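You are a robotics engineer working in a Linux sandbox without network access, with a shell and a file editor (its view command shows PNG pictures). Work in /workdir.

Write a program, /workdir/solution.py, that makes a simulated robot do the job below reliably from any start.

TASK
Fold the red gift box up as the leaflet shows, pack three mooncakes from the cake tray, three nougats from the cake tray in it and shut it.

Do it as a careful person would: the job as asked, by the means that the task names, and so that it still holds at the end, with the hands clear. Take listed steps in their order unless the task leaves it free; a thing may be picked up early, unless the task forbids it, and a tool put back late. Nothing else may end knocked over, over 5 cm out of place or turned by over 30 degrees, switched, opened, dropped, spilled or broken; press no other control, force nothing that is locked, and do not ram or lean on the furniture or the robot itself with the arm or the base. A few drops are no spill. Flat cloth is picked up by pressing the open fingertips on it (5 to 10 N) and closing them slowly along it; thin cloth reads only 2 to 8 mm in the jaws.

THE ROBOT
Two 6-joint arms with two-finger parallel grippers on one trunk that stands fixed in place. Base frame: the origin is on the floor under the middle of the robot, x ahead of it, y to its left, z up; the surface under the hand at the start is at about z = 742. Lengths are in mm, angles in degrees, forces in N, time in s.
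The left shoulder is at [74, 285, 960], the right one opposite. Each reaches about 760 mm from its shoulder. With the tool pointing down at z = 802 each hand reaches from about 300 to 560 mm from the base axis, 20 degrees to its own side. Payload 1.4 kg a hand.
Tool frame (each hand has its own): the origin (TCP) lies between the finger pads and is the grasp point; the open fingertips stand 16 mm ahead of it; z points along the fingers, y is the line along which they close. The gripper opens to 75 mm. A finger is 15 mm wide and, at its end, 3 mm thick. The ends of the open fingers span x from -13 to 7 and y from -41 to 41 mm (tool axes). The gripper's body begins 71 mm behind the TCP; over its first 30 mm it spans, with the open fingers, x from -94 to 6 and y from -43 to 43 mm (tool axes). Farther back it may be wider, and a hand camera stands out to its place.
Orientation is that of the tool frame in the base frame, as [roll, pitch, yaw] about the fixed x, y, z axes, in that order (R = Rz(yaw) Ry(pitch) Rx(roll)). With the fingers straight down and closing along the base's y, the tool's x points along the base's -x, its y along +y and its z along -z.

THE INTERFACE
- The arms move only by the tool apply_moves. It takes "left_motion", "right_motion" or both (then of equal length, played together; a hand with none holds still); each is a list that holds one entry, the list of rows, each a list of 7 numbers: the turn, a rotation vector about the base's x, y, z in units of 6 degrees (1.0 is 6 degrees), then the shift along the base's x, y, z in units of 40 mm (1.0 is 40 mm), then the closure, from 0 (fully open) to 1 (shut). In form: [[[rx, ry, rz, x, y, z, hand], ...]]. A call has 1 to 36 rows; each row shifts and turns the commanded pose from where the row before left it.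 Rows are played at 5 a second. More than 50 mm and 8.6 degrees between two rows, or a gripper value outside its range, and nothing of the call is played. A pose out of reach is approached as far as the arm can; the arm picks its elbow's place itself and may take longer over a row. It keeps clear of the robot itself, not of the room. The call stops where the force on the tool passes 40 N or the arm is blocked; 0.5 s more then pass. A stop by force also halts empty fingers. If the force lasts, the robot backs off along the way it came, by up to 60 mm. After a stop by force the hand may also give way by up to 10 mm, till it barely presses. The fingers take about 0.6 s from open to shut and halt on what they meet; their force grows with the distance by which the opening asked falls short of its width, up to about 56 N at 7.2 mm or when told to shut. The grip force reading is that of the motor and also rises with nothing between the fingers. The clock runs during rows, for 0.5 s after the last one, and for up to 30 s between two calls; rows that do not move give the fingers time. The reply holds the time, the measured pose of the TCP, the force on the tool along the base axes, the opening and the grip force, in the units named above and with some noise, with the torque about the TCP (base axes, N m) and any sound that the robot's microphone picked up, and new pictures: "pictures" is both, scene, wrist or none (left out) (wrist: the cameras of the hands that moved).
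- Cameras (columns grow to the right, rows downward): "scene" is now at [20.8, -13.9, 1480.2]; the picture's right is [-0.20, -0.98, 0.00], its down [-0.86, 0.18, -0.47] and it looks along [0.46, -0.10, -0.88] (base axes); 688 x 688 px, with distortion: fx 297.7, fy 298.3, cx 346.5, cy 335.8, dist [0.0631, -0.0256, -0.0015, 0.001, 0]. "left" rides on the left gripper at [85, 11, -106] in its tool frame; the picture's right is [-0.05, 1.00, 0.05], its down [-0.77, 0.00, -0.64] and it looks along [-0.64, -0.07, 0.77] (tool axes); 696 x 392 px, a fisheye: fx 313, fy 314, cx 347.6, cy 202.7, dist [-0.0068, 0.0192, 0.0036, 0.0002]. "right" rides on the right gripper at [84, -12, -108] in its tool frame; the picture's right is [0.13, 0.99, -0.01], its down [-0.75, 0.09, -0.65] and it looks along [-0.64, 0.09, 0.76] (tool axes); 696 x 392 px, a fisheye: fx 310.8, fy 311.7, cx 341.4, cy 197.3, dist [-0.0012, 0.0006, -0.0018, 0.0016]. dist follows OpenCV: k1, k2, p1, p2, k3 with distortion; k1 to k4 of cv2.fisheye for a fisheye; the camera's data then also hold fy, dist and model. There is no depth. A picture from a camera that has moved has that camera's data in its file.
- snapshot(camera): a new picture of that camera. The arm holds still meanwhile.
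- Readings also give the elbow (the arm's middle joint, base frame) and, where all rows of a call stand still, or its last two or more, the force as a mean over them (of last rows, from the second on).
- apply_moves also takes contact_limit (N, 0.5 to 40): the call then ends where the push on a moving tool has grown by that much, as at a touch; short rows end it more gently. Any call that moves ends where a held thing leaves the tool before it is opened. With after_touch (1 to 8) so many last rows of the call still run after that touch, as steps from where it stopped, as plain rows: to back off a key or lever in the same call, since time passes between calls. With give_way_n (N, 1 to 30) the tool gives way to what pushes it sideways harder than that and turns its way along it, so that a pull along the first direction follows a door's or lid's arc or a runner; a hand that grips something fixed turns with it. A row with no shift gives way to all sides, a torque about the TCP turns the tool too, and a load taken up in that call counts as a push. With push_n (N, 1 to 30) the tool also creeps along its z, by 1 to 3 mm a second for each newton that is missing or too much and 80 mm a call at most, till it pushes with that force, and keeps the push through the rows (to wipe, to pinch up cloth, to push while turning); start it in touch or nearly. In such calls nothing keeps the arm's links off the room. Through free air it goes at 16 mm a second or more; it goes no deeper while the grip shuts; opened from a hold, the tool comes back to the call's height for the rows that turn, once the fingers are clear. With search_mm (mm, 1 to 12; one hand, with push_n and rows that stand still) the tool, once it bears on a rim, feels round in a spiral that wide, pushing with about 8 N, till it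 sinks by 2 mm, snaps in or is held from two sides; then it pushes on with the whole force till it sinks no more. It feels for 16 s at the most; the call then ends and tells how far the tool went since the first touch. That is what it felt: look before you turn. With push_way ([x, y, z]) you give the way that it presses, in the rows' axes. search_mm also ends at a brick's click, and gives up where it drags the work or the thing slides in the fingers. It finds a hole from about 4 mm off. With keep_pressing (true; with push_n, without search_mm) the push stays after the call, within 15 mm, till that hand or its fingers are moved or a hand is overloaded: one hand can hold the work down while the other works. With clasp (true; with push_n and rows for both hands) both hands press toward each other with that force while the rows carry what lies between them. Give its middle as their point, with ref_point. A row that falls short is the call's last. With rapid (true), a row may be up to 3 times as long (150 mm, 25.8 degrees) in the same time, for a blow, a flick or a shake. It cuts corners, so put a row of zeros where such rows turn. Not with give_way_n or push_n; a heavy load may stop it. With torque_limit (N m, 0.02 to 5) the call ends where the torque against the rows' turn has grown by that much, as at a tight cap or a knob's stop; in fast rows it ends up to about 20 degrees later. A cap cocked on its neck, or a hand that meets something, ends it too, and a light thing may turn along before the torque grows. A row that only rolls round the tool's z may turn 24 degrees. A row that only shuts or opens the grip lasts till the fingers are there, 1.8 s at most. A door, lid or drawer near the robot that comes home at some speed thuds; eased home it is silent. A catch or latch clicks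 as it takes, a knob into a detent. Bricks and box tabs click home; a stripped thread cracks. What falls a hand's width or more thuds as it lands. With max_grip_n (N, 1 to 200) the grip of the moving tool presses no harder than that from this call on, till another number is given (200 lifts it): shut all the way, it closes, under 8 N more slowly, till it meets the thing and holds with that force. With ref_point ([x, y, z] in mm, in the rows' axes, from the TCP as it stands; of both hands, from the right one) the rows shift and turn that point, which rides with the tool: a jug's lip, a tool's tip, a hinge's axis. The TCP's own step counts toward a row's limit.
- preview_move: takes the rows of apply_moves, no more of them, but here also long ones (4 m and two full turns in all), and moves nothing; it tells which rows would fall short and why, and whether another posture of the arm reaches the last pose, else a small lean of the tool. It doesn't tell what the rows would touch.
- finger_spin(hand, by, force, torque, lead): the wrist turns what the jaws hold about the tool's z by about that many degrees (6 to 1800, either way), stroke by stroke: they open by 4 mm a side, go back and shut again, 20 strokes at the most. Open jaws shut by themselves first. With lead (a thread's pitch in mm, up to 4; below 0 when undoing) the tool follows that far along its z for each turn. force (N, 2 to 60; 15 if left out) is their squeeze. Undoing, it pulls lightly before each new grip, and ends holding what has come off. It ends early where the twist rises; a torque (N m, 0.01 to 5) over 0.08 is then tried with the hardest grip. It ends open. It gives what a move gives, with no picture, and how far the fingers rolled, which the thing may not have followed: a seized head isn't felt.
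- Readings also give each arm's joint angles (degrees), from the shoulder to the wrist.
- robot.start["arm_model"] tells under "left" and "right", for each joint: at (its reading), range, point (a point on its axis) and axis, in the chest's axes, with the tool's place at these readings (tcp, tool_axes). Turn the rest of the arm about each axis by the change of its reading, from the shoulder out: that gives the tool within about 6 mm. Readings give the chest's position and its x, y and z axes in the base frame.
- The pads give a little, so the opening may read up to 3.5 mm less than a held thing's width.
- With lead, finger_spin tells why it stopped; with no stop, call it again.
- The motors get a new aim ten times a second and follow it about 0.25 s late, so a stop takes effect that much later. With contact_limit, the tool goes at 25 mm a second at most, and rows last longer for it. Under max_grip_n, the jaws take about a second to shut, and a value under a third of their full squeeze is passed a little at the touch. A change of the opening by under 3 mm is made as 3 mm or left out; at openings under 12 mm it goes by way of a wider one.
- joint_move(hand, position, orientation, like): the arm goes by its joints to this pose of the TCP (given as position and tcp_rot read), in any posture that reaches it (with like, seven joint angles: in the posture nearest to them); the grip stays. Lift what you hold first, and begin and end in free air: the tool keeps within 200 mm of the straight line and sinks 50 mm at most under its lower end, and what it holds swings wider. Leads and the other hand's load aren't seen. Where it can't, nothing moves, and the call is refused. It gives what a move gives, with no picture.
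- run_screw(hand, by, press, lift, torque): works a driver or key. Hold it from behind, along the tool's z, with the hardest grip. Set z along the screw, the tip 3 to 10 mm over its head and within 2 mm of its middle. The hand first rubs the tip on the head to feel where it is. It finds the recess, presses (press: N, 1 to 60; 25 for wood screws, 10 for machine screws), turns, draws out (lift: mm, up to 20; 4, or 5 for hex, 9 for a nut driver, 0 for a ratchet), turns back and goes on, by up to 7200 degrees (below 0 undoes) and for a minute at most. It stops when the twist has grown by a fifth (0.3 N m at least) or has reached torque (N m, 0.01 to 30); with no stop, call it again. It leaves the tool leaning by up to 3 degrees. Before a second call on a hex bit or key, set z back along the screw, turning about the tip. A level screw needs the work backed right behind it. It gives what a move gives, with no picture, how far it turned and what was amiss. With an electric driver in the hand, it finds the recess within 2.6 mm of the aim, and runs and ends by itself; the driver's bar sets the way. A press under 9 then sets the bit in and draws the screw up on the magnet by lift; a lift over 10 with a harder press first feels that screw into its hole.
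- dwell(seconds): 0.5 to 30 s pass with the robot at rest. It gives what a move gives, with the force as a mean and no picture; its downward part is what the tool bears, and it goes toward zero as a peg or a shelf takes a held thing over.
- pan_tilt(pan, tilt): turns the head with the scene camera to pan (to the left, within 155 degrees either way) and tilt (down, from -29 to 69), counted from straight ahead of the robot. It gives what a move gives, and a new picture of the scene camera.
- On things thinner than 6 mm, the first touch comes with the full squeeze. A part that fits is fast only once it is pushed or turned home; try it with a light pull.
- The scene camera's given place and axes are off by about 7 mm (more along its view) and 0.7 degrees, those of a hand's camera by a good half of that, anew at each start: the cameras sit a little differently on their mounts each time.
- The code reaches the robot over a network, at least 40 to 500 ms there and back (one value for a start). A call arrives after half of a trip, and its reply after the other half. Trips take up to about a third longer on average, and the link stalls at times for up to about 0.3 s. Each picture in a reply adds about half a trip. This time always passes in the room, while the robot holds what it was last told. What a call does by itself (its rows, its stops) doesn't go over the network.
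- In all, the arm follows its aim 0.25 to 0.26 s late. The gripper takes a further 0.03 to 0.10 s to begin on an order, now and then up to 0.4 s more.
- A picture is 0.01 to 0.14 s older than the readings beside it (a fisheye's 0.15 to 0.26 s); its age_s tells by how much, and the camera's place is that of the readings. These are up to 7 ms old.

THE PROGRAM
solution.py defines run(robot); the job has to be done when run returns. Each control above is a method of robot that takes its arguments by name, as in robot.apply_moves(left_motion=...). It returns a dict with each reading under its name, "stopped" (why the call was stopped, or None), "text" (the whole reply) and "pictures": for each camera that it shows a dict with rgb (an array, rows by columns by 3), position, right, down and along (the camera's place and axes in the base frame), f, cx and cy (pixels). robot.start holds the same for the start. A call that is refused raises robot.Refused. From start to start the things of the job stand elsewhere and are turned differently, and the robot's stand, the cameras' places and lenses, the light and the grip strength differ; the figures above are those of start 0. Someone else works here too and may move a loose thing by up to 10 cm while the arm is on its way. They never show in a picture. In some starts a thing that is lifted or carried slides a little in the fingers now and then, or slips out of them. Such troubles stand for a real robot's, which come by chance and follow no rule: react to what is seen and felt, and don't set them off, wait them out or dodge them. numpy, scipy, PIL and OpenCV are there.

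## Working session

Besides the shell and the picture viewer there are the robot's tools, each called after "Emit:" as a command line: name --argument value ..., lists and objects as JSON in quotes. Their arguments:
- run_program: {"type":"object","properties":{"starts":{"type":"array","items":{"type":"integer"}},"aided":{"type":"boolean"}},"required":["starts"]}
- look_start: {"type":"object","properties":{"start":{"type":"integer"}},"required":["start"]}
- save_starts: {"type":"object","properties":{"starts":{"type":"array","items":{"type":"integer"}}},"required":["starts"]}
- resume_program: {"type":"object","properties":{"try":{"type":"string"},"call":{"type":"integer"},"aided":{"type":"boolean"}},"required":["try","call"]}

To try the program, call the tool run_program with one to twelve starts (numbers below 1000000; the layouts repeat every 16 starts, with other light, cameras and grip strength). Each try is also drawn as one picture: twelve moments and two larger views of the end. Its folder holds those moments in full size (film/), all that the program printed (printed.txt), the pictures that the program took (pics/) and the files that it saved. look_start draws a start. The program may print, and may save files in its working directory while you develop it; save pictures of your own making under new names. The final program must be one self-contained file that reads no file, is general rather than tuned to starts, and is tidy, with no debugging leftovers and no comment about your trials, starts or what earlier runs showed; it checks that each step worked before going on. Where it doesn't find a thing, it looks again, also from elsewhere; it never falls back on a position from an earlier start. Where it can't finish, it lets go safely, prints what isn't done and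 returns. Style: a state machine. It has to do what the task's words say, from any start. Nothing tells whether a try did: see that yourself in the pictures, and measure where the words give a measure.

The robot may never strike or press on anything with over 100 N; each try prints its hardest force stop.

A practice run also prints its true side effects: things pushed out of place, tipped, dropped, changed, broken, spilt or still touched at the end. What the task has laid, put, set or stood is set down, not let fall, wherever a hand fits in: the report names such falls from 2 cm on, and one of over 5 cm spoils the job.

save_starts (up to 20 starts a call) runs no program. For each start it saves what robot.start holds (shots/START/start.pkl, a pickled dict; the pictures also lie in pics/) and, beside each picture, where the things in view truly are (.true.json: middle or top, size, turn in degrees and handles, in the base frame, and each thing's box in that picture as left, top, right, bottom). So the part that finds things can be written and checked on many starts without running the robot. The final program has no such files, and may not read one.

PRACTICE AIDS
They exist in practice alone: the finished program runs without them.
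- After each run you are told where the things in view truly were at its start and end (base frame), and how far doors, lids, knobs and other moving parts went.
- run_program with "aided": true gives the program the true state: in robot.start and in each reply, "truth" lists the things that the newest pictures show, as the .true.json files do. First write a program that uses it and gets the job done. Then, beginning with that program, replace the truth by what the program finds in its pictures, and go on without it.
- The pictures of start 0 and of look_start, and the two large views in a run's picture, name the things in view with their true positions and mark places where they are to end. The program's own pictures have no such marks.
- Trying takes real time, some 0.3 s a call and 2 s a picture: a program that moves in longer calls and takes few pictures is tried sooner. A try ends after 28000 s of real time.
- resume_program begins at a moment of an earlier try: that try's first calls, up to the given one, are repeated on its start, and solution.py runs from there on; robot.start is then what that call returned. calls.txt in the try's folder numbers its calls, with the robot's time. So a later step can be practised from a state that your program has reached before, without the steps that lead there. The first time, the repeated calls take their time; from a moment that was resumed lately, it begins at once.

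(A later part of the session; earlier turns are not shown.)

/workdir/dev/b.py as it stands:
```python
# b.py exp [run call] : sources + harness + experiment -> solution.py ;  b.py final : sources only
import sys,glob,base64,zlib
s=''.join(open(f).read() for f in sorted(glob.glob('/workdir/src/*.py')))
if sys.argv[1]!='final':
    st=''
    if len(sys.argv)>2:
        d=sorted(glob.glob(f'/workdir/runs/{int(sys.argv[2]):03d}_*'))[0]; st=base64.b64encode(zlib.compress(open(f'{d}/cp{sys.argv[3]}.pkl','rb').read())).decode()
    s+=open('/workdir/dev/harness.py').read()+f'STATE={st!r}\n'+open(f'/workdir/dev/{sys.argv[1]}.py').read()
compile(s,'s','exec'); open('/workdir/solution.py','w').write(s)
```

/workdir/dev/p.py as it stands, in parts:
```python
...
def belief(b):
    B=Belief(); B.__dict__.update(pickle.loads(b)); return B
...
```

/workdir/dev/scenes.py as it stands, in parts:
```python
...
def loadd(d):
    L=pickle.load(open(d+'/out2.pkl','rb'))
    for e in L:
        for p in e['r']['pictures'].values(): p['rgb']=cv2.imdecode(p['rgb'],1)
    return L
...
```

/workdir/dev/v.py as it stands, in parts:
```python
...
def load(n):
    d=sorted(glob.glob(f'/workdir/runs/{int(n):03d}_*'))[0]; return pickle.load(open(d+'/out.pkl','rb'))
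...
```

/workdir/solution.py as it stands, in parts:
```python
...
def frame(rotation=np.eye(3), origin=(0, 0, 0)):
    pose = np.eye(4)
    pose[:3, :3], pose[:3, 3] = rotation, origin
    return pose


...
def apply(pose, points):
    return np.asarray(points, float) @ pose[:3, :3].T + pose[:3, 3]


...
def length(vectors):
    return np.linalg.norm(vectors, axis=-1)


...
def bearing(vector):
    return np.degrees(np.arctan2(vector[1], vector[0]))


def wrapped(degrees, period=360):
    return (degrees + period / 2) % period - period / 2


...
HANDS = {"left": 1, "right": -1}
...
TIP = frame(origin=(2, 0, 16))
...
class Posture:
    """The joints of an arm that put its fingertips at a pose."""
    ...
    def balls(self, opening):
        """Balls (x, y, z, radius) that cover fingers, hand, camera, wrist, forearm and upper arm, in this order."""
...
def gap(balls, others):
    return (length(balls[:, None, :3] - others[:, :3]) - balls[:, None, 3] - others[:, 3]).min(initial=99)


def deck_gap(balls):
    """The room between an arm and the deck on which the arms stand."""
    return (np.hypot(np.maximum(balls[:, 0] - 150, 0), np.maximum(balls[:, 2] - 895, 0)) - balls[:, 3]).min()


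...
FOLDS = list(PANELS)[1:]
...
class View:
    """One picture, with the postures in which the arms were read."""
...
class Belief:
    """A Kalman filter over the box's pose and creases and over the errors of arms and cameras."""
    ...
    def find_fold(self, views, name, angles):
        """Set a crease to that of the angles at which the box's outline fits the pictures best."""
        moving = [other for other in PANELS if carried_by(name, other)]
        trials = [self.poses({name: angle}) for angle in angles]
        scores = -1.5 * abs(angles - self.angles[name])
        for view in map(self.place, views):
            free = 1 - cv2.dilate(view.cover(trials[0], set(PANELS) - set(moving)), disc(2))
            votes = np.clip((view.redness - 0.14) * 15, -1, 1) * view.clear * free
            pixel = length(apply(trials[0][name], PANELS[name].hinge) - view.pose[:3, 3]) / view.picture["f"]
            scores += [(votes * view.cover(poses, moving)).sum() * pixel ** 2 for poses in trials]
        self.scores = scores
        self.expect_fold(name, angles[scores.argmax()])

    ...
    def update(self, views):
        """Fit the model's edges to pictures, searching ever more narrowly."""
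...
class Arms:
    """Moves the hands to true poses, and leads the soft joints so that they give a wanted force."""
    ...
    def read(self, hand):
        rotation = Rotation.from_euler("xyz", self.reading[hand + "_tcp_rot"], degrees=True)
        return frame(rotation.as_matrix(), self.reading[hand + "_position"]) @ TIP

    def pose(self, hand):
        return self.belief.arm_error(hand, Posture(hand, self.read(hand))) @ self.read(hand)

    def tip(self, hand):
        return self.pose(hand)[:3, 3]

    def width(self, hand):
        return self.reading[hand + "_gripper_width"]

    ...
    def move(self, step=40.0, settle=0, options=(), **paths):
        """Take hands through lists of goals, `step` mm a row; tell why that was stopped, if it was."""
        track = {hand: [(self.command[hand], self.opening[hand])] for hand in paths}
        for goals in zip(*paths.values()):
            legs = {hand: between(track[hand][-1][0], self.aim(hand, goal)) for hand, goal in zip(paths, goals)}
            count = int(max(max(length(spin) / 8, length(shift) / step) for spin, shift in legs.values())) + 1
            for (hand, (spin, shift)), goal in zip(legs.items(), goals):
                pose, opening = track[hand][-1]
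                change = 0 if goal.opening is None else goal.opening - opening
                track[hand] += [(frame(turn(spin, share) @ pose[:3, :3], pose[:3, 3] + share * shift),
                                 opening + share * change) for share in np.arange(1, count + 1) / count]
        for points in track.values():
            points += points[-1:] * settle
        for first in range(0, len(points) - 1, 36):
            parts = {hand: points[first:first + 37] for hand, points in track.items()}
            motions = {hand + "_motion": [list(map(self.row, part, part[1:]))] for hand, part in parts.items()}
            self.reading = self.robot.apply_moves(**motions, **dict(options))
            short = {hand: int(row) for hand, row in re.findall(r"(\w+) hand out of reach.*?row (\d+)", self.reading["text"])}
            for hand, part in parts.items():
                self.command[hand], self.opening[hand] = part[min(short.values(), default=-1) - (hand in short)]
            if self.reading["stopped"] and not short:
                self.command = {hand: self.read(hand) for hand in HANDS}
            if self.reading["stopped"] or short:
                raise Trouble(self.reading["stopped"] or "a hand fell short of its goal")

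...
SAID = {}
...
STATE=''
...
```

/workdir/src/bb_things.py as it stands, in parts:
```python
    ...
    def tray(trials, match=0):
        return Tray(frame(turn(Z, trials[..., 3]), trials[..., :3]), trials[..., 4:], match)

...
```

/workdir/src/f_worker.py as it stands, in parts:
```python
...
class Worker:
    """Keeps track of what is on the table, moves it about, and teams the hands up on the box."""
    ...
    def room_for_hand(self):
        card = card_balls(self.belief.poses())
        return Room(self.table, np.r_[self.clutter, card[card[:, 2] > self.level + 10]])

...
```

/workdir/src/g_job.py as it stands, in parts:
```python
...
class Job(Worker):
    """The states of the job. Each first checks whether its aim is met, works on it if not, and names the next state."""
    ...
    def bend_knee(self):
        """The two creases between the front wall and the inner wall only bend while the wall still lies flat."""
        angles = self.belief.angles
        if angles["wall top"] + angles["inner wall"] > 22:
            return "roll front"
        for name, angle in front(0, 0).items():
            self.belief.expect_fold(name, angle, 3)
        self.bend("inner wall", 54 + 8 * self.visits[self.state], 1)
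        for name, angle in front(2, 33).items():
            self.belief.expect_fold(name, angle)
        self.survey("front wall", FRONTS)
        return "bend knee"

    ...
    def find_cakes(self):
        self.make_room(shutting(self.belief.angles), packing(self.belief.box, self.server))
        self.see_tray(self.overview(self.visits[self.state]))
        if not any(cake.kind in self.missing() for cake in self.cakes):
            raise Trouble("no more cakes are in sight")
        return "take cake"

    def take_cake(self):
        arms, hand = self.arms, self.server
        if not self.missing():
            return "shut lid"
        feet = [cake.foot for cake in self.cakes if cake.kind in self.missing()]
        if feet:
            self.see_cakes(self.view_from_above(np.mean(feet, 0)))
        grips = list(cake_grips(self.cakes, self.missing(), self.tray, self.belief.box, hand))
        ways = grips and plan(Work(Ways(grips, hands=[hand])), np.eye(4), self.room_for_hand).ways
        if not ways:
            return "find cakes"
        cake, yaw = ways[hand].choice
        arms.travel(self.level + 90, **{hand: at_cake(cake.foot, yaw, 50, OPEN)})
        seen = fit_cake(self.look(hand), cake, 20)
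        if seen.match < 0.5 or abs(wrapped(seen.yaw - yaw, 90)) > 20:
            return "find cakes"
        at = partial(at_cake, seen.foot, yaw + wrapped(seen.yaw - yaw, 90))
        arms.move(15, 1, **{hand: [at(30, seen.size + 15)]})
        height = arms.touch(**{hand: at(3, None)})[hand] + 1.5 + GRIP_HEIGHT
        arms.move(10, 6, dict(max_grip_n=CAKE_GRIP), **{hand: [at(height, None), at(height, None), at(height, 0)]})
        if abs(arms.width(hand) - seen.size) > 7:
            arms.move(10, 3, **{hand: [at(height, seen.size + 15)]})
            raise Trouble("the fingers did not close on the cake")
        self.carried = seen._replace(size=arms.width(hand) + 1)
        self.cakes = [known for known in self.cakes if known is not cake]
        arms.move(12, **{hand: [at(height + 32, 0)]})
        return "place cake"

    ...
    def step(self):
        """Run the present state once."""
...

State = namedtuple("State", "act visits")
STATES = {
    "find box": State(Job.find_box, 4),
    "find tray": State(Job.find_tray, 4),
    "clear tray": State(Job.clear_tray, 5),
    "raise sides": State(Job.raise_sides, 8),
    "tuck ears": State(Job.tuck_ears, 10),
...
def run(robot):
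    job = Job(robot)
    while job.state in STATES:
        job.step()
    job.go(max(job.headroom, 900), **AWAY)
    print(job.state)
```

```bash
cd /workdir && cp dev/harness.py tmp/harness_old.py && cat > dev/harness.py <<'E'

# ================= dev harness
import pickle, base64, traceback, zlib, time as _time, sys as _sys
np.set_printoptions(precision=1, suppress=True, linewidth=170)
LOG = open('log.txt', 'w')
def say(*a): _print(*a, file=LOG, flush=True)
_print = print
def print(*a): say('  !!', *a)
def ab(n): return {'lid': 'lid'}.get(n, ''.join(w[0] for w in n.split()))
def I(v): return '(' + ','.join('%.0f' % x for x in np.ravel(v)) + ')'
def PB(b): return I([*b[:2, 3], bearing(b[:, 0])])
class Spy:
    def __init__(s, r, n): s.r = r; s.n = n; s.start = r.start; s.Refused = r.Refused; s.log = []; s.T = {}; s.said = {}; s.job = None; s.last = r.start; s.truth(r.start)
    def truth(s, r):
        o = ''
        for t in r.get('truth') or []:
            n = t['name'].replace('red gift box ', ''); s.T[n] = t
            v = round(t['now']) if 'now' in t else (*map(int, t['centre']), int(t['yaw']), t['tilt']) if n in ('red gift box', 'cake tray') else 0
            if v != s.said.get(n, 0): s.said[n] = v; o += ' %s=%s' % (ab(n), str(v).replace(' ', ''))
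        return o
    def __getattr__(s, name):
        def call(**k):
            r = getattr(s.r, name)(**k); s.n += 1
            if name == 'preview_move': return r
            s.last = {**s.last, **r}
            o = ''
            f = lambda v: ' '.join('%.0f' % x for x in v)
            for h in HANDS:
                if h + '_motion' in k and s.job:
                    A = s.job.arms; A.reading = r
                    o += ' %s[%s] F(%s) w%.0f' % (h[0], ' '.join('%.1f' % x for x in apply(np.linalg.inv(s.job.belief.box), A.tip(h))), f(r[h + '_contact_force']), r[h + '_gripper_width'])
            for l in r['text'].split('\n'):
                if l and not l.startswith(('time_s', 'left_', 'right_', 'chest', 'head pan', 'left joints allow', 'right joints allow', 'taken', 'stops so far')): o += ' !' + l[:260]
            o += s.truth(r)
            if o: say('#%d' % s.n + o)
            pics = {c: dict(p, rgb=cv2.imencode('.jpg', np.asarray(p['rgb']), [1, 96, cv2.IMWRITE_JPEG_SAMPLING_FACTOR, cv2.IMWRITE_JPEG_SAMPLING_FACTOR_444])[1]) for c, p in (r.get('pictures') or {}).items()}
            s.log.append(dict(n=s.n, name=name, args=k, r={**s.last, 'pictures': pics}, T=dict(s.T), B=pickle.dumps(s.job.belief.__dict__) if pics else None))
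            return r
        return call
    def mark(s, tag):
        j = s.job
        say('== %s @%d t=%.0f cpu=%.0f' % (tag, s.n, s.last['time_s'], _time.process_time()))
        flat = lambda v: ('NT', type(v).__name__, tuple(v)) if hasattr(v, '_fields') else [flat(x) for x in v] if type(v) is list else v
        open('cp%d.pkl' % s.n, 'wb').write(pickle.dumps((s.n, j.belief.__dict__, j.arms.command, j.arms.opening, {k: flat(v) for k, v in j.__dict__.items() if k not in ('arms', 'belief', 'robot')})))
def unflat(v): return globals()[v[1]](*v[2]) if type(v) is tuple and len(v) == 3 and type(v[0]) is str and v[0] == 'NT' else [unflat(x) for x in v] if type(v) is list else v
def wrap(owner, name, after):
    f = owner[name] if type(owner) is dict else getattr(owner, name)
    def g(*a, **k):
        r = None
        try:
            r = f(*a, **k); return r
        finally: after(r, *a, **k)
    owner.__setitem__(name, g) if type(owner) is dict else setattr(owner, name, g)
AG = [0]; SAID = {}
def _upd(r, B, views): AG[0] = r or 0; SPY.log[-1].setdefault('fits', []).append((None, pickle.dumps(B.__dict__), [v.camera for v in views]))
def _fit(tag):
    def f(r, j, *a, **k):
        A = j.belief.angles; T = SPY.T; b = T.get('red gift box')
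        say('   %s %.2f' % (tag, AG[0]), *([PB(j.belief.box) + ('e' + I([*(j.belief.mean[:3] - b['centre']), wrapped(j.belief.mean[3] - b['yaw'])]) if b else '')] * (tag != 'gl')),
            *['%s=%.0f' % (ab(n), A[n]) + ('(%.0f)' % T[n]['now'] if n in T and abs(T[n]['now'] - A[n]) > 2 else '') for n in FOLDS
              if tag != 'gl' and (abs(A[n] - SAID.get(n, 0)) > 4 or (n in T and abs(T[n]['now'] - A[n]) > 8))])
        if tag != 'gl': SAID.update(A)
    return f
def _ch(c): return I([x for x in c if np.ndim(x) == 0 and not isinstance(x, Crease)]) if np.ndim(c[0]) == 0 else ''
def _lean(w): return '%.0f' % np.degrees(np.arccos(-w.goals[0].pose[2, 2].clip(-1, 1)))
def _tray(r, j, *a):
    t = SPY.T.get('cake tray')
    if j.tray: say('   tray', PB(j.tray.pose) + I(j.tray.size[:2]), '%.2f' % j.tray.match, 'e' + I(j.tray.pose[:2, 3] - t['centre'][:2]) if t else '', ''.join(sorted(c.kind[0] for c in j.cakes)))
def _cake(r, view, guess, spread, *a):
    if r and _sys._getframe(2).f_code.co_name != 'find_cakes':
        T = [t for t in SPY.last.get('truth') or [] if t['name'] == r.kind]; t = min(T, key=lambda t: length(r.foot - t['centre']), default=None)
        say('   cake', r.kind[0], I(r.foot - guess.foot), '%.0f %.2f' % (r.size, r.match), 'e' + I([*(r.foot - t['centre'])[:2], wrapped(r.yaw - t['yaw'], 90)]) if t else '')
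def instrument():
    wrap(Belief, 'update', _upd); wrap(Worker, 'survey', _fit('sv')); wrap(Worker, 'glance', _fit('gl')); wrap(Worker, 'calibrate', _fit('cal'))
    wrap(Worker, 'hover', lambda r, j, ways: say('   ways', *[h[0] + _ch(w.choice) + _lean(w) for h, w in ways.items()]))
    wrap(Worker, 'better_place', lambda r, j, works: r and r[1] and say('   slide', PB(r[0])))
    wrap(Worker, 'see_tray', _tray); wrap(globals(), 'fit_cake', _cake)
def until(j, *ends):
    while j.state in STATES and j.state not in ends:
        n = SPY.n; s = j.state; j.step()
        if SPY.n > n: SPY.mark(s)
def main(j): until(j); say('END', j.state); j.finish()
def run(robot):
    global SPY
    st = pickle.loads(zlib.decompress(base64.b64decode(STATE))) if STATE else None
    SPY = Spy(robot, st[0] if st else 0); j = SPY.job = Job(SPY); instrument()
    if st: j.belief.__dict__.update(st[1]); j.arms.command, j.arms.opening = st[2:4]; j.__dict__.update({k: unflat(v) for k, v in st[4].items()})
    try: main(j)
    except Exception: say("EXC " + "".join(traceback.format_exc().splitlines(1)[-1:])[:300] + " ".join(f"{f.name}:{f.lineno}" for f in traceback.extract_tb(_sys.exc_info()[2])))
    finally:
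        SPY.mark('end'); pickle.dump(SPY.log, open('out2.pkl', 'wb'))
E
cat > dev/fake.py <<'E'
# kinematic dry run of solution.py on stored overview pictures, assuming every step works: fake.py [starts]
import sys,os,pickle,time,glob; KS=sys.argv[1:] or ['17']; os.makedirs('/workdir/tmp/f'+KS[0],exist_ok=True); os.chdir('/workdir/tmp/f'+KS[0])
exec(compile(open('/workdir/solution.py').read(),'/workdir/solution.py','exec'))
class Fake:
    Refused=OSError
    def __init__(s,k):
        s.start=pickle.load(open('/workdir/shots/%d/start.pkl'%(int(k)%16),'rb')); s.r=dict(s.start,text=''); s.warned=set()
        L=pickle.load(open((glob.glob(f'/workdir/runs/077_start{k}')+glob.glob(f'/workdir/runs/09*_start{k}'))[0]+'/out2.pkl','rb'))
        p=[e for e in L if 'scene' in e['r']['pictures']][0]['r']['pictures']['scene']; s.pic=dict(s.start['pictures'],scene=dict(p,rgb=cv2.imdecode(p['rgb'],1)))
        if STATE:
            st=pickle.loads(zlib.decompress(base64.b64decode(STATE)))
            for h in HANDS:
                T=st[2][h]@np.linalg.inv(TIP); s.r[h+'_position']=T[:3,3]; s.r[h+'_tcp_rot']=Rotation.from_matrix(T[:3,:3]).as_euler('xyz',degrees=True)
            s.start=dict(s.r)
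    def warn(s,what,*a):
        if (SPY.n,what) not in s.warned: s.warned.add((SPY.n,what)); say('  ',what,[f.name for f in traceback.extract_stack() if f.name not in('g','call','move','apply_moves','warn')][-2:],*a)
    def apply_moves(s,**k):
        hs=[h for h in HANDS if h+'_motion' in k]; j=SPY.job; names=[f.name for f in traceback.extract_stack()]
        card=j.room_for_hand.obstacles if 'travel' in names else NOTHING
        for i in range(len(k[hs[0]+'_motion'][0])):
            B={}
            for h in HANDS:
                row=np.array(k[h+'_motion'][0][i]) if h in hs else np.r_[np.zeros(6),1-s.r[h+'_gripper_width']/75]; assert length(row[:3])*6<8.6 and length(row[3:6])*40<50
                s.r[h+'_position']=s.r[h+'_position']+row[3:6]*40; s.r[h+'_gripper_width']=max(75*(1-row[6]),47*(j.state in('take cake','place cake')))
                R=Rotation.from_rotvec(row[:3]*6,degrees=True)*Rotation.from_euler('xyz',s.r[h+'_tcp_rot'],degrees=True); s.r[h+'_tcp_rot']=R.as_euler('xyz',degrees=True)
                P=Posture(h,frame(R.as_matrix(),s.r[h+'_position'])@TIP); B[h]=P.balls(s.r[h+'_gripper_width'])
                if P.margin<1: s.warn('UNREACH',h,I(P.pose[:3,3]),I(P.angles))
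                if deck_gap(B[h])<3 and abs(P.pose[1,3])<450: s.warn('DECK',h,I(P.pose[:3,3]),I(deck_gap(B[h])))
                if gap(B[h],card)<-2 and i>2 and h in hs: s.warn('HIT',h,I(P.pose[:3,3]),I(gap(B[h],card)))
            if gap(*B.values())<8: s.warn('ARMS',I(gap(*B.values())))
        return dict(s.r,pictures=None,text='heard: click' if j.state=='roll front' and k[hs[0]+'_motion'][0][-1][6]==1-10.5/75 else '')
    def dwell(s,**k): return dict(s.r,pictures=None)
    pan_tilt=dwell
    def snapshot(s,camera): return dict(text='',pictures={camera:s.pic[camera]})
_u=Belief.update; Belief.update=lambda s,v:_u(s,v) if not s.mount else 1
Arms.force=lambda s,h:np.array([0,0,19.])
_aim=Arms.aim; Arms.aim=lambda s,h,g:_aim(s,h,g._replace(force=np.zeros(3)))
Belief.find_folds=lambda *a:0
Belief.find_mount=lambda s,v:s.mount.setdefault(v.camera,np.zeros(3)) is not None
_f=View.find_card; View.find_card=lambda s,a,b:b if SPY.job.belief.mount else _f(s,a,b)
_t=Worker.see_tray; Worker.see_tray=lambda j,v:j.table or _t(j,v)
_c=Worker.see_cakes; Worker.see_cakes=lambda j,v:j.table or _c(j,v)
_k=fit_cake; fit_cake=lambda v,g,*a:g._replace(match=1) if SPY.job.table else _k(v,g,*a)
_i=instrument
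for k in KS:
    LOG=open('log.txt','w'); t=time.time(); run(Fake(k)); instrument=lambda:0
    _print(k,'cpu %.0f'%(time.time()-t),' '.join(l.strip() if not l.startswith('==') else '|'+ab(l[3:l.index('@')]) for l in open('log.txt') if not l.startswith(('#','   sv','   gl','   cake','   ways','   tray'))).replace(' |','|').replace('|tc|pc','.')[:int(os.environ.get('W',900))])
E
echo "" > dev/full.py
python - <<'E'
s=open('/workdir/src/g_job.py').read()
s=s.replace('''    job.go(max(job.headroom, 900), **AWAY)
    print(job.state)
''','''    job.finish()
''').replace('''

State = namedtuple''','''
    def finish(self):
        self.go(max(self.headroom, 900), **AWAY)
        print(self.state)


State = namedtuple''')
open('/workdir/src/g_job.py','w').write(s)
E
python dev/b.py full && W=2500 python dev/fake.py 17
```

```text
17 cpu 31 cal 1.00 (427,223,19)|fb|ft UNREACH ['drag_tray', 'travel'] right (545,-245,835) (9,75,14,91,90,-31) UNREACH ['clear_tray', 'drag_tray'] right (545,-245,815) (9,78,14,89,90,-31)|ct|rs|rs|te|te|te slide (340,120,0)|te|bk|rf|rf|rf|rf|rf END stuck !! stuck|e
```

```bash
cd /workdir && wc -l src/*.py dev/*.py && cat src/a_geometry.py
```

```text
   328 src/a_geometry.py
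   295 src/b_sight.py
   131 src/bb_things.py
   147 src/c_arms.py
    67 src/d_plan.py
   251 src/e_ways.py
   287 src/f_worker.py
   344 src/g_job.py
     9 dev/b.py
    26 dev/col.py
    19 dev/colfit.py
     4 dev/e1.py
     9 dev/e2.py
    41 dev/e3.py
    61 dev/e4.py
     2 dev/e5.py
    21 dev/e6.py
    38 dev/e7.py
    47 dev/fake.py
    18 dev/feas.py
    53 dev/fit0.py
     1 dev/full.py
    91 dev/harness.py
    91 dev/lib0.py
    11 dev/mk.py
    14 dev/ov.py
    30 dev/p.py
    18 dev/s.py
    11 dev/scenes.py
    41 dev/shut_ok.py
    19 dev/t.py
    24 dev/v.py
  2549 total
"""Fold a flat gift box as its leaflet shows, pack the cakes in it and shut it.

Lengths are in mm, angles in degrees and forces in N. Poses are 4 x 4 matrices;
the pose of a hand is that of the point midway between its fingertips.
Most of the geometry also takes stacks of poses, points or angles.
"""
import re
from collections import Counter, namedtuple
from functools import partial, reduce
from itertools import islice, product

import cv2
import numpy as np
from scipy.optimize import least_squares
from scipy.spatial.distance import cdist
from scipy.spatial.transform import Rotation


class Trouble(Exception):
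    """A step did not go as planned."""


# ---------------------------------------------------------------- geometry

X, Y, Z = np.eye(3)
NOTHING = np.zeros((0, 4))


def dot(vectors, others):
    return (vectors * others).sum(-1)


def length(vectors):
    return np.linalg.norm(vectors, axis=-1)


def scaled(factors, vectors):
    return np.asarray(factors, float)[..., None] * vectors


def unit(vectors):
    return scaled(1 / np.maximum(length(vectors), 1e-9), vectors)


def heading(degrees):
    return scaled(np.cos(np.radians(degrees)), X) + scaled(np.sin(np.radians(degrees)), Y)


def bearing(vectors):
    return np.degrees(np.arctan2(vectors[..., 1], vectors[..., 0]))


def wrapped(degrees, period=360):
    return (degrees + period / 2) % period - period / 2


def turn(axis, degrees):
    vectors = scaled(degrees, axis)
    return Rotation.from_rotvec(vectors.reshape(-1, 3), degrees=True).as_matrix().reshape(*vectors.shape, 3)


def frame(rotation=np.eye(3), origin=(0, 0, 0)):
    pose = np.tile(np.eye(4), (*np.broadcast_shapes(rotation.shape[:-2], np.shape(origin)[:-1]), 1, 1))
    pose[..., :3, :3], pose[..., :3, 3] = rotation, origin
    return pose


def about(point, axis, degrees):
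    return frame(turn(axis, degrees), point) @ frame(origin=-point)


def shifted(pose, shift):
    return frame(origin=shift) @ pose


def apply(pose, points):
    origin = pose[..., None, :3, 3] if np.ndim(points) > 1 else pose[..., :3, 3]
    return np.asarray(points, float) @ np.swapaxes(pose[..., :3, :3], -1, -2) + origin


def between(start, end):
    """The turn (a rotation vector) and the shift from one pose to another."""
    rotation = Rotation.from_matrix(end[:3, :3] @ start[:3, :3].T)
    return rotation.as_rotvec(degrees=True), end[:3, 3] - start[:3, 3]


def blend(start, end, shares):
    """The poses at these shares of the way from one pose to another."""
    spin, shift = between(start, end)
    return frame(turn(spin, shares) @ start[:3, :3], start[:3, 3] + scaled(shares, shift))


def balls_at(points, radius):
    return np.concatenate([points, np.broadcast_to(radius, points.shape[:-1])[..., None]], -1)


def gap(balls, others):
    """The room between two sets of balls (x, y, z, radius)."""
    distances = cdist(balls[..., :3].reshape(-1, 3), others[:, :3]) - others[:, 3]
    return (distances.min(1, initial=999).reshape(balls.shape[:-1]) - balls[..., 3]).min(-1)


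def climb(score, start, spread, count=400, rounds=9):
    """The numbers near `start` that score best, and their score: the best of each round seed the next."""
    random, spread = np.random.default_rng(0), np.asarray(spread, float)
    trials = start + spread * random.uniform(-1, 1, (3 * count, len(start)))
    for number in range(rounds):
        scores = score(trials)
        best = trials[np.argsort(-scores)[:count // 16]]
        steps = spread * 0.25 * 0.65 ** number * random.normal(size=(count, len(start)))
        trials = np.r_[best, np.clip(random.choice(best, count) + steps, start - spread, start + spread)]
    return best[0], scores.max()


# ---------------------------------------------------------------- the arms

HANDS = {"left": 1, "right": -1}
FOOT = {hand: np.array([60.0, 300 * side, 960]) for hand, side in HANDS.items()}
DECK_FRONT, DECK_TOP = 150, 895
TIP = frame(origin=(2, 0, 16))
OPEN = 75.0
JOINT_RANGE = np.array([[-148, 173], [-88, 118], [14, 175], [-88, 88], [2, 178], [-118, 118]])
JOINT_STIFFNESS = np.array([310, 310, 310, 9.4, 9.4, 9.4]) * 1000 * np.pi / 180  # N mm per degree


def other(hand):
    return "right" if hand == "left" else "left"


def attitude(yaw, pitch=0, roll=0):
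    """Fingers down with the camera trailing behind `yaw`; pitch points them ahead, roll to the left."""
    return turn(Z, yaw) @ turn(Y, -pitch) @ turn(X, roll) @ np.diag([-1.0, 1, -1])


def azimuth(hand, point):
    return bearing(point - FOOT[hand])


def hand_balls(pose, opening):
    """Balls that cover the fingers from their tips on (8), then the hand and its camera (8)."""
    jaw = np.array([(0, 2, -8), (-10, 2, -28), (-12, 6, -55), (-45, 6, -65), (-17, 0, -85), (-70, 0, -85)])
    jaw = jaw + scaled(np.maximum(np.asarray(opening)[..., None] / 2, [0, 0, 0, 0, 22, 22]), Y)
    jaws = apply(pose, np.repeat(jaw, 2, -2) * np.tile([(1, 1, 1), (1, -1, 1)], (6, 1)))
    body = apply(pose, [(-46, 0, -120), (-46, 0, -150), (25, 0, -135), (85, 0, -128)])
    return balls_at(np.concatenate([jaws, body], -2), [*np.repeat([8, 14, 18, 18, 24, 24], 2), 33, 33, 16, 26])


class Posture:
    """The joints of an arm that put its fingertips at a pose."""

    def __init__(self, hand, pose):
        side, foot, back, fingers = HANDS[hand], FOOT[hand], pose[..., :3, 0], pose[..., :3, 2]
        wrist = apply(pose, (-46, 0, -182.5))
        aim = azimuth(hand, wrist)
        out, across = heading(aim), heading(aim + 90)
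        link = unit(fingers - scaled(dot(fingers, across), across))
        shoulder, knuckle = foot + 20 * out, wrist - 74 * link
        span = knuckle - shoulder
        stretch = (dot(span, span) - 264 ** 2 - 252.2 ** 2) / (2 * 264 * 252.2)
        bend = np.arccos(np.clip(stretch, -1, 1))
        lift = np.arctan2(dot(span, out), span @ Z) - np.arctan2(252.2 * np.sin(bend), 264 + 252.2 * np.cos(bend))
        elbow = shoulder + 264 * (scaled(np.sin(lift), out) + scaled(np.cos(lift), Z))
        slope = np.arctan2(dot(link, out), link @ Z) % (2 * np.pi)
        swing = np.cross(across, link)
        spin = np.arctan2(dot(np.cross(swing, back), fingers), dot(swing, back))
        lift, bend, slope, lean, spin = np.degrees([lift, bend, slope, np.arcsin(dot(fingers, across)), spin])
        self.angles = np.stack([-side * aim, lift, bend + 13.8, slope - lift - bend - 13.8,
                                90 + side * lean, -side * spin], -1)
        self.margin = np.minimum(self.angles - JOINT_RANGE[:, 0], JOINT_RANGE[:, 1] - self.angles).min(-1)
        self.pose = pose
        self.points = np.array([foot + 0 * wrist, shoulder, elbow, knuckle, wrist, wrist])
        self.axes = np.array([Z + 0 * wrist, across, across, across, swing, fingers])

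    def displacement(self, offsets):
        """The motion of the hand when each joint turns by its offset."""
        return reduce(np.matmul, about(self.points, self.axes, offsets))

    def torques(self, point, force):
        return dot(np.cross(point - self.points, force), self.axes)

    def led(self, force):
        """The pose to ask of the soft joints so that the fingertips push with a force."""
        return self.displacement((self.torques(self.pose[..., :3, 3], force).T / JOINT_STIFFNESS).T) @ self.pose

    def weight(self):
        """The torque of the arm's own weight on each joint, in N m."""
        hand = self.torques(apply(self.pose, (-35, 0, -110)), -10 * Z)
        wrist = self.torques(self.points[3], -10 * Z) * [1, 1, 1, 0, 0, 0]
        elbow = self.torques(self.points[2], -12 * Z) * [1, 1, 0, 0, 0, 0]
        return (hand + wrist + elbow) / 1000

    def balls(self, opening):
        """Balls that cover the hand, the wrist, the forearm and the upper arm."""
        shoulder, elbow, knuckle, wrist = self.points[1:5]
        arm = np.stack([wrist - 66 * self.axes[4], wrist, (wrist + knuckle) / 2,
                        *np.linspace(knuckle, elbow + 40 * Z, 7), *np.linspace(elbow, shoulder, 7)[:5]], -2)
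        radii = [39, 40, 46, 48, 42, 40, 42, 52, 62, 62] + [55] * 5
        return np.concatenate([hand_balls(self.pose, opening), balls_at(arm, radii)], -2)


def deck_gap(balls):
    """The room between an arm and the deck on which the arms stand."""
    beyond = np.maximum(balls[..., [0, 2]] - (DECK_FRONT, DECK_TOP), 0)
    return (length(beyond) - balls[..., 3]).min(-1)


# ---------------------------------------------------------------- the box

# The flat blank in the box frame: the origin is in the middle of the floor, x points to the
# right side and y to the lid. The first two corners of an outline are the ends of its crease.
CARD = 3.0
Panel = namedtuple("Panel", "parent corners hinge outward")


def make_panels():
    outlines = {
        "floor": (None, [(-101.5, -86.5), (101.5, -86.5), (101.5, 86.7), (-101.5, 86.7)]),
        "front wall": ("floor", [(-103, -86.5), (103, -86.5), (103, -139.6), (-103, -139.6)]),
        "wall top": ("front wall", [(-100, -139.6), (100, -139.6), (100, -146.4), (-100, -146.4)]),
        "inner wall": ("wall top", [(-99, -146.4), (99, -146.4), (96.5, -196), (-96.5, -196)]),
        "back wall": ("floor", [(-103, 86.7), (103, 86.7), (103, 140), (-103, 140)]),
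        "lid": ("back wall", [(-97, 140), (97, 140), (97, 303), (-97, 303)]),
        "lid flap": ("lid", [(-90, 303), (90, 303), (80, 347), (-80, 347)]),
    }
    ear = np.array([(104, 83.3), (152.5, 83.3), (152.5, 122.5), (142.5, 142.5), (104, 142.5)])
    wall = np.array([(101.5, -84), (101.5, 84), (154.5, 84), (154.5, -84)])
    wing = np.array([(97, 295.5), (97, 146.5), (112, 155), (126, 171), (141, 196), (141, 279)])
    for side, sign in (("left", -1), ("right", 1)):
        outlines[side + " side"] = ("floor", wall * (sign, 1))
        outlines[side + " front ear"] = (side + " side", ear * (sign, -1))
        outlines[side + " back ear"] = (side + " side", ear * (sign, 1))
        outlines[side + " lid wing"] = ("lid", wing * (sign, 1))
    panels = {}
    for name, (parent, outline) in outlines.items():
        corners = np.c_[outline, np.zeros(len(outline))]
        hinge = corners[:2].mean(0)
        normal = unit(np.cross(corners[1] - corners[0], Z))
        panels[name] = Panel(parent, corners, hinge, normal * np.sign(normal @ (corners[2] - hinge)))
    return panels


PANELS = make_panels()
FOLDS = list(PANELS)[1:]


def panel_poses(box, angles):
    """For each panel, the pose that takes the flat blank to where that panel is."""
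    poses = {"floor": box}
    for name in FOLDS:
        parent, _, hinge, outward = PANELS[name]
        poses[name] = poses[parent] @ about(hinge, np.cross(outward, Z), angles[name])
    return poses


def carried_by(fold, name):
    return name is not None and (name == fold or carried_by(fold, PANELS[name].parent))


def borders(corners):
    """The start, the end and the outward normal of each border of a convex outline."""
    ends = np.roll(corners, -1, 0)
    normals = unit(np.cross(ends - corners, Z))
    return corners, ends, normals * np.sign(normals[0] @ (corners[0] - corners.mean(0)))


def make_marks():
    """Points along all borders: their panel, place and outward normal, and whether the card is cut there."""
    marks = []
    for index, (name, panel) in enumerate(PANELS.items()):
        creases = [other.hinge for key, other in PANELS.items() if name in (key, other.parent)]
        for start, end, normal in zip(*borders(panel.corners)):
            cut = all(abs((hinge - start) @ normal) > 1 for hinge in creases)
            for share in np.linspace(0, 1, int(length(end - start) / 5) + 2)[1:-1]:
                marks.append((index, start + share * (end - start), normal, cut))
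    return [np.array(column) for column in zip(*marks)]


MARK_PANEL, MARK_PLACE, MARK_NORMAL, MARK_CUT = make_marks()
BORDERS = [borders(panel.corners) for panel in PANELS.values()]
CARRIES = np.array([[carried_by(fold, name) for fold in FOLDS] for name in PANELS])


def make_patches():
    """For each panel, points all over it."""
    rims = [MARK_PLACE[MARK_PANEL == index] for index in range(len(PANELS))]
    return [np.concatenate([rim.mean(0) + share * (rim[::step] - rim.mean(0)) for share, step in ((1, 3), (0.65, 9), (0.3, 20))])
            for rim in rims]


PATCHES = make_patches()


def card_balls(poses):
    return balls_at(np.concatenate(list(map(apply, poses.values(), PATCHES))), CARD)


def standing(angles):
    """Small balls, in the box frame, all over those panels that stand up from the table."""
    balls = card_balls(panel_poses(np.eye(4), angles))
    return balls[balls[:, 2] > 10]


class Crease:
    """A crease in the box frame, with the ways in which its panel points and moves at each angle."""

    def __init__(self, angles, name):
        panel = PANELS[name]
        pose = panel_poses(np.eye(4), angles)[panel.parent]
        self.middle = apply(pose, panel.hinge)
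        self.flat, self.normal = pose[:3, :3] @ panel.outward, pose[:3, 2]
        self.axis = np.cross(self.flat, self.normal)
        self.span = length(panel.corners[1] - panel.corners[0])
        depths = (panel.corners - panel.hinge) @ panel.outward
        self.depth = depths.max()
        rim = (apply(pose, panel.corners[depths > self.depth - 1]) - self.middle) @ self.axis
        self.places = np.linspace(rim.min() + 18, rim.max() - 18, 5)  # along the cut edge opposite

    def radial(self, angle):
        return turn(self.axis, angle) @ self.flat

    def onward(self, angle):
        return self.radial(angle + 90)

    def push(self, angle, radius):
        """The force that bends the crease this far."""
        return self.onward(angle) * 0.014 * self.span * (11 + angle - 0.6 * max(angle - 35, 0)) / radius
```

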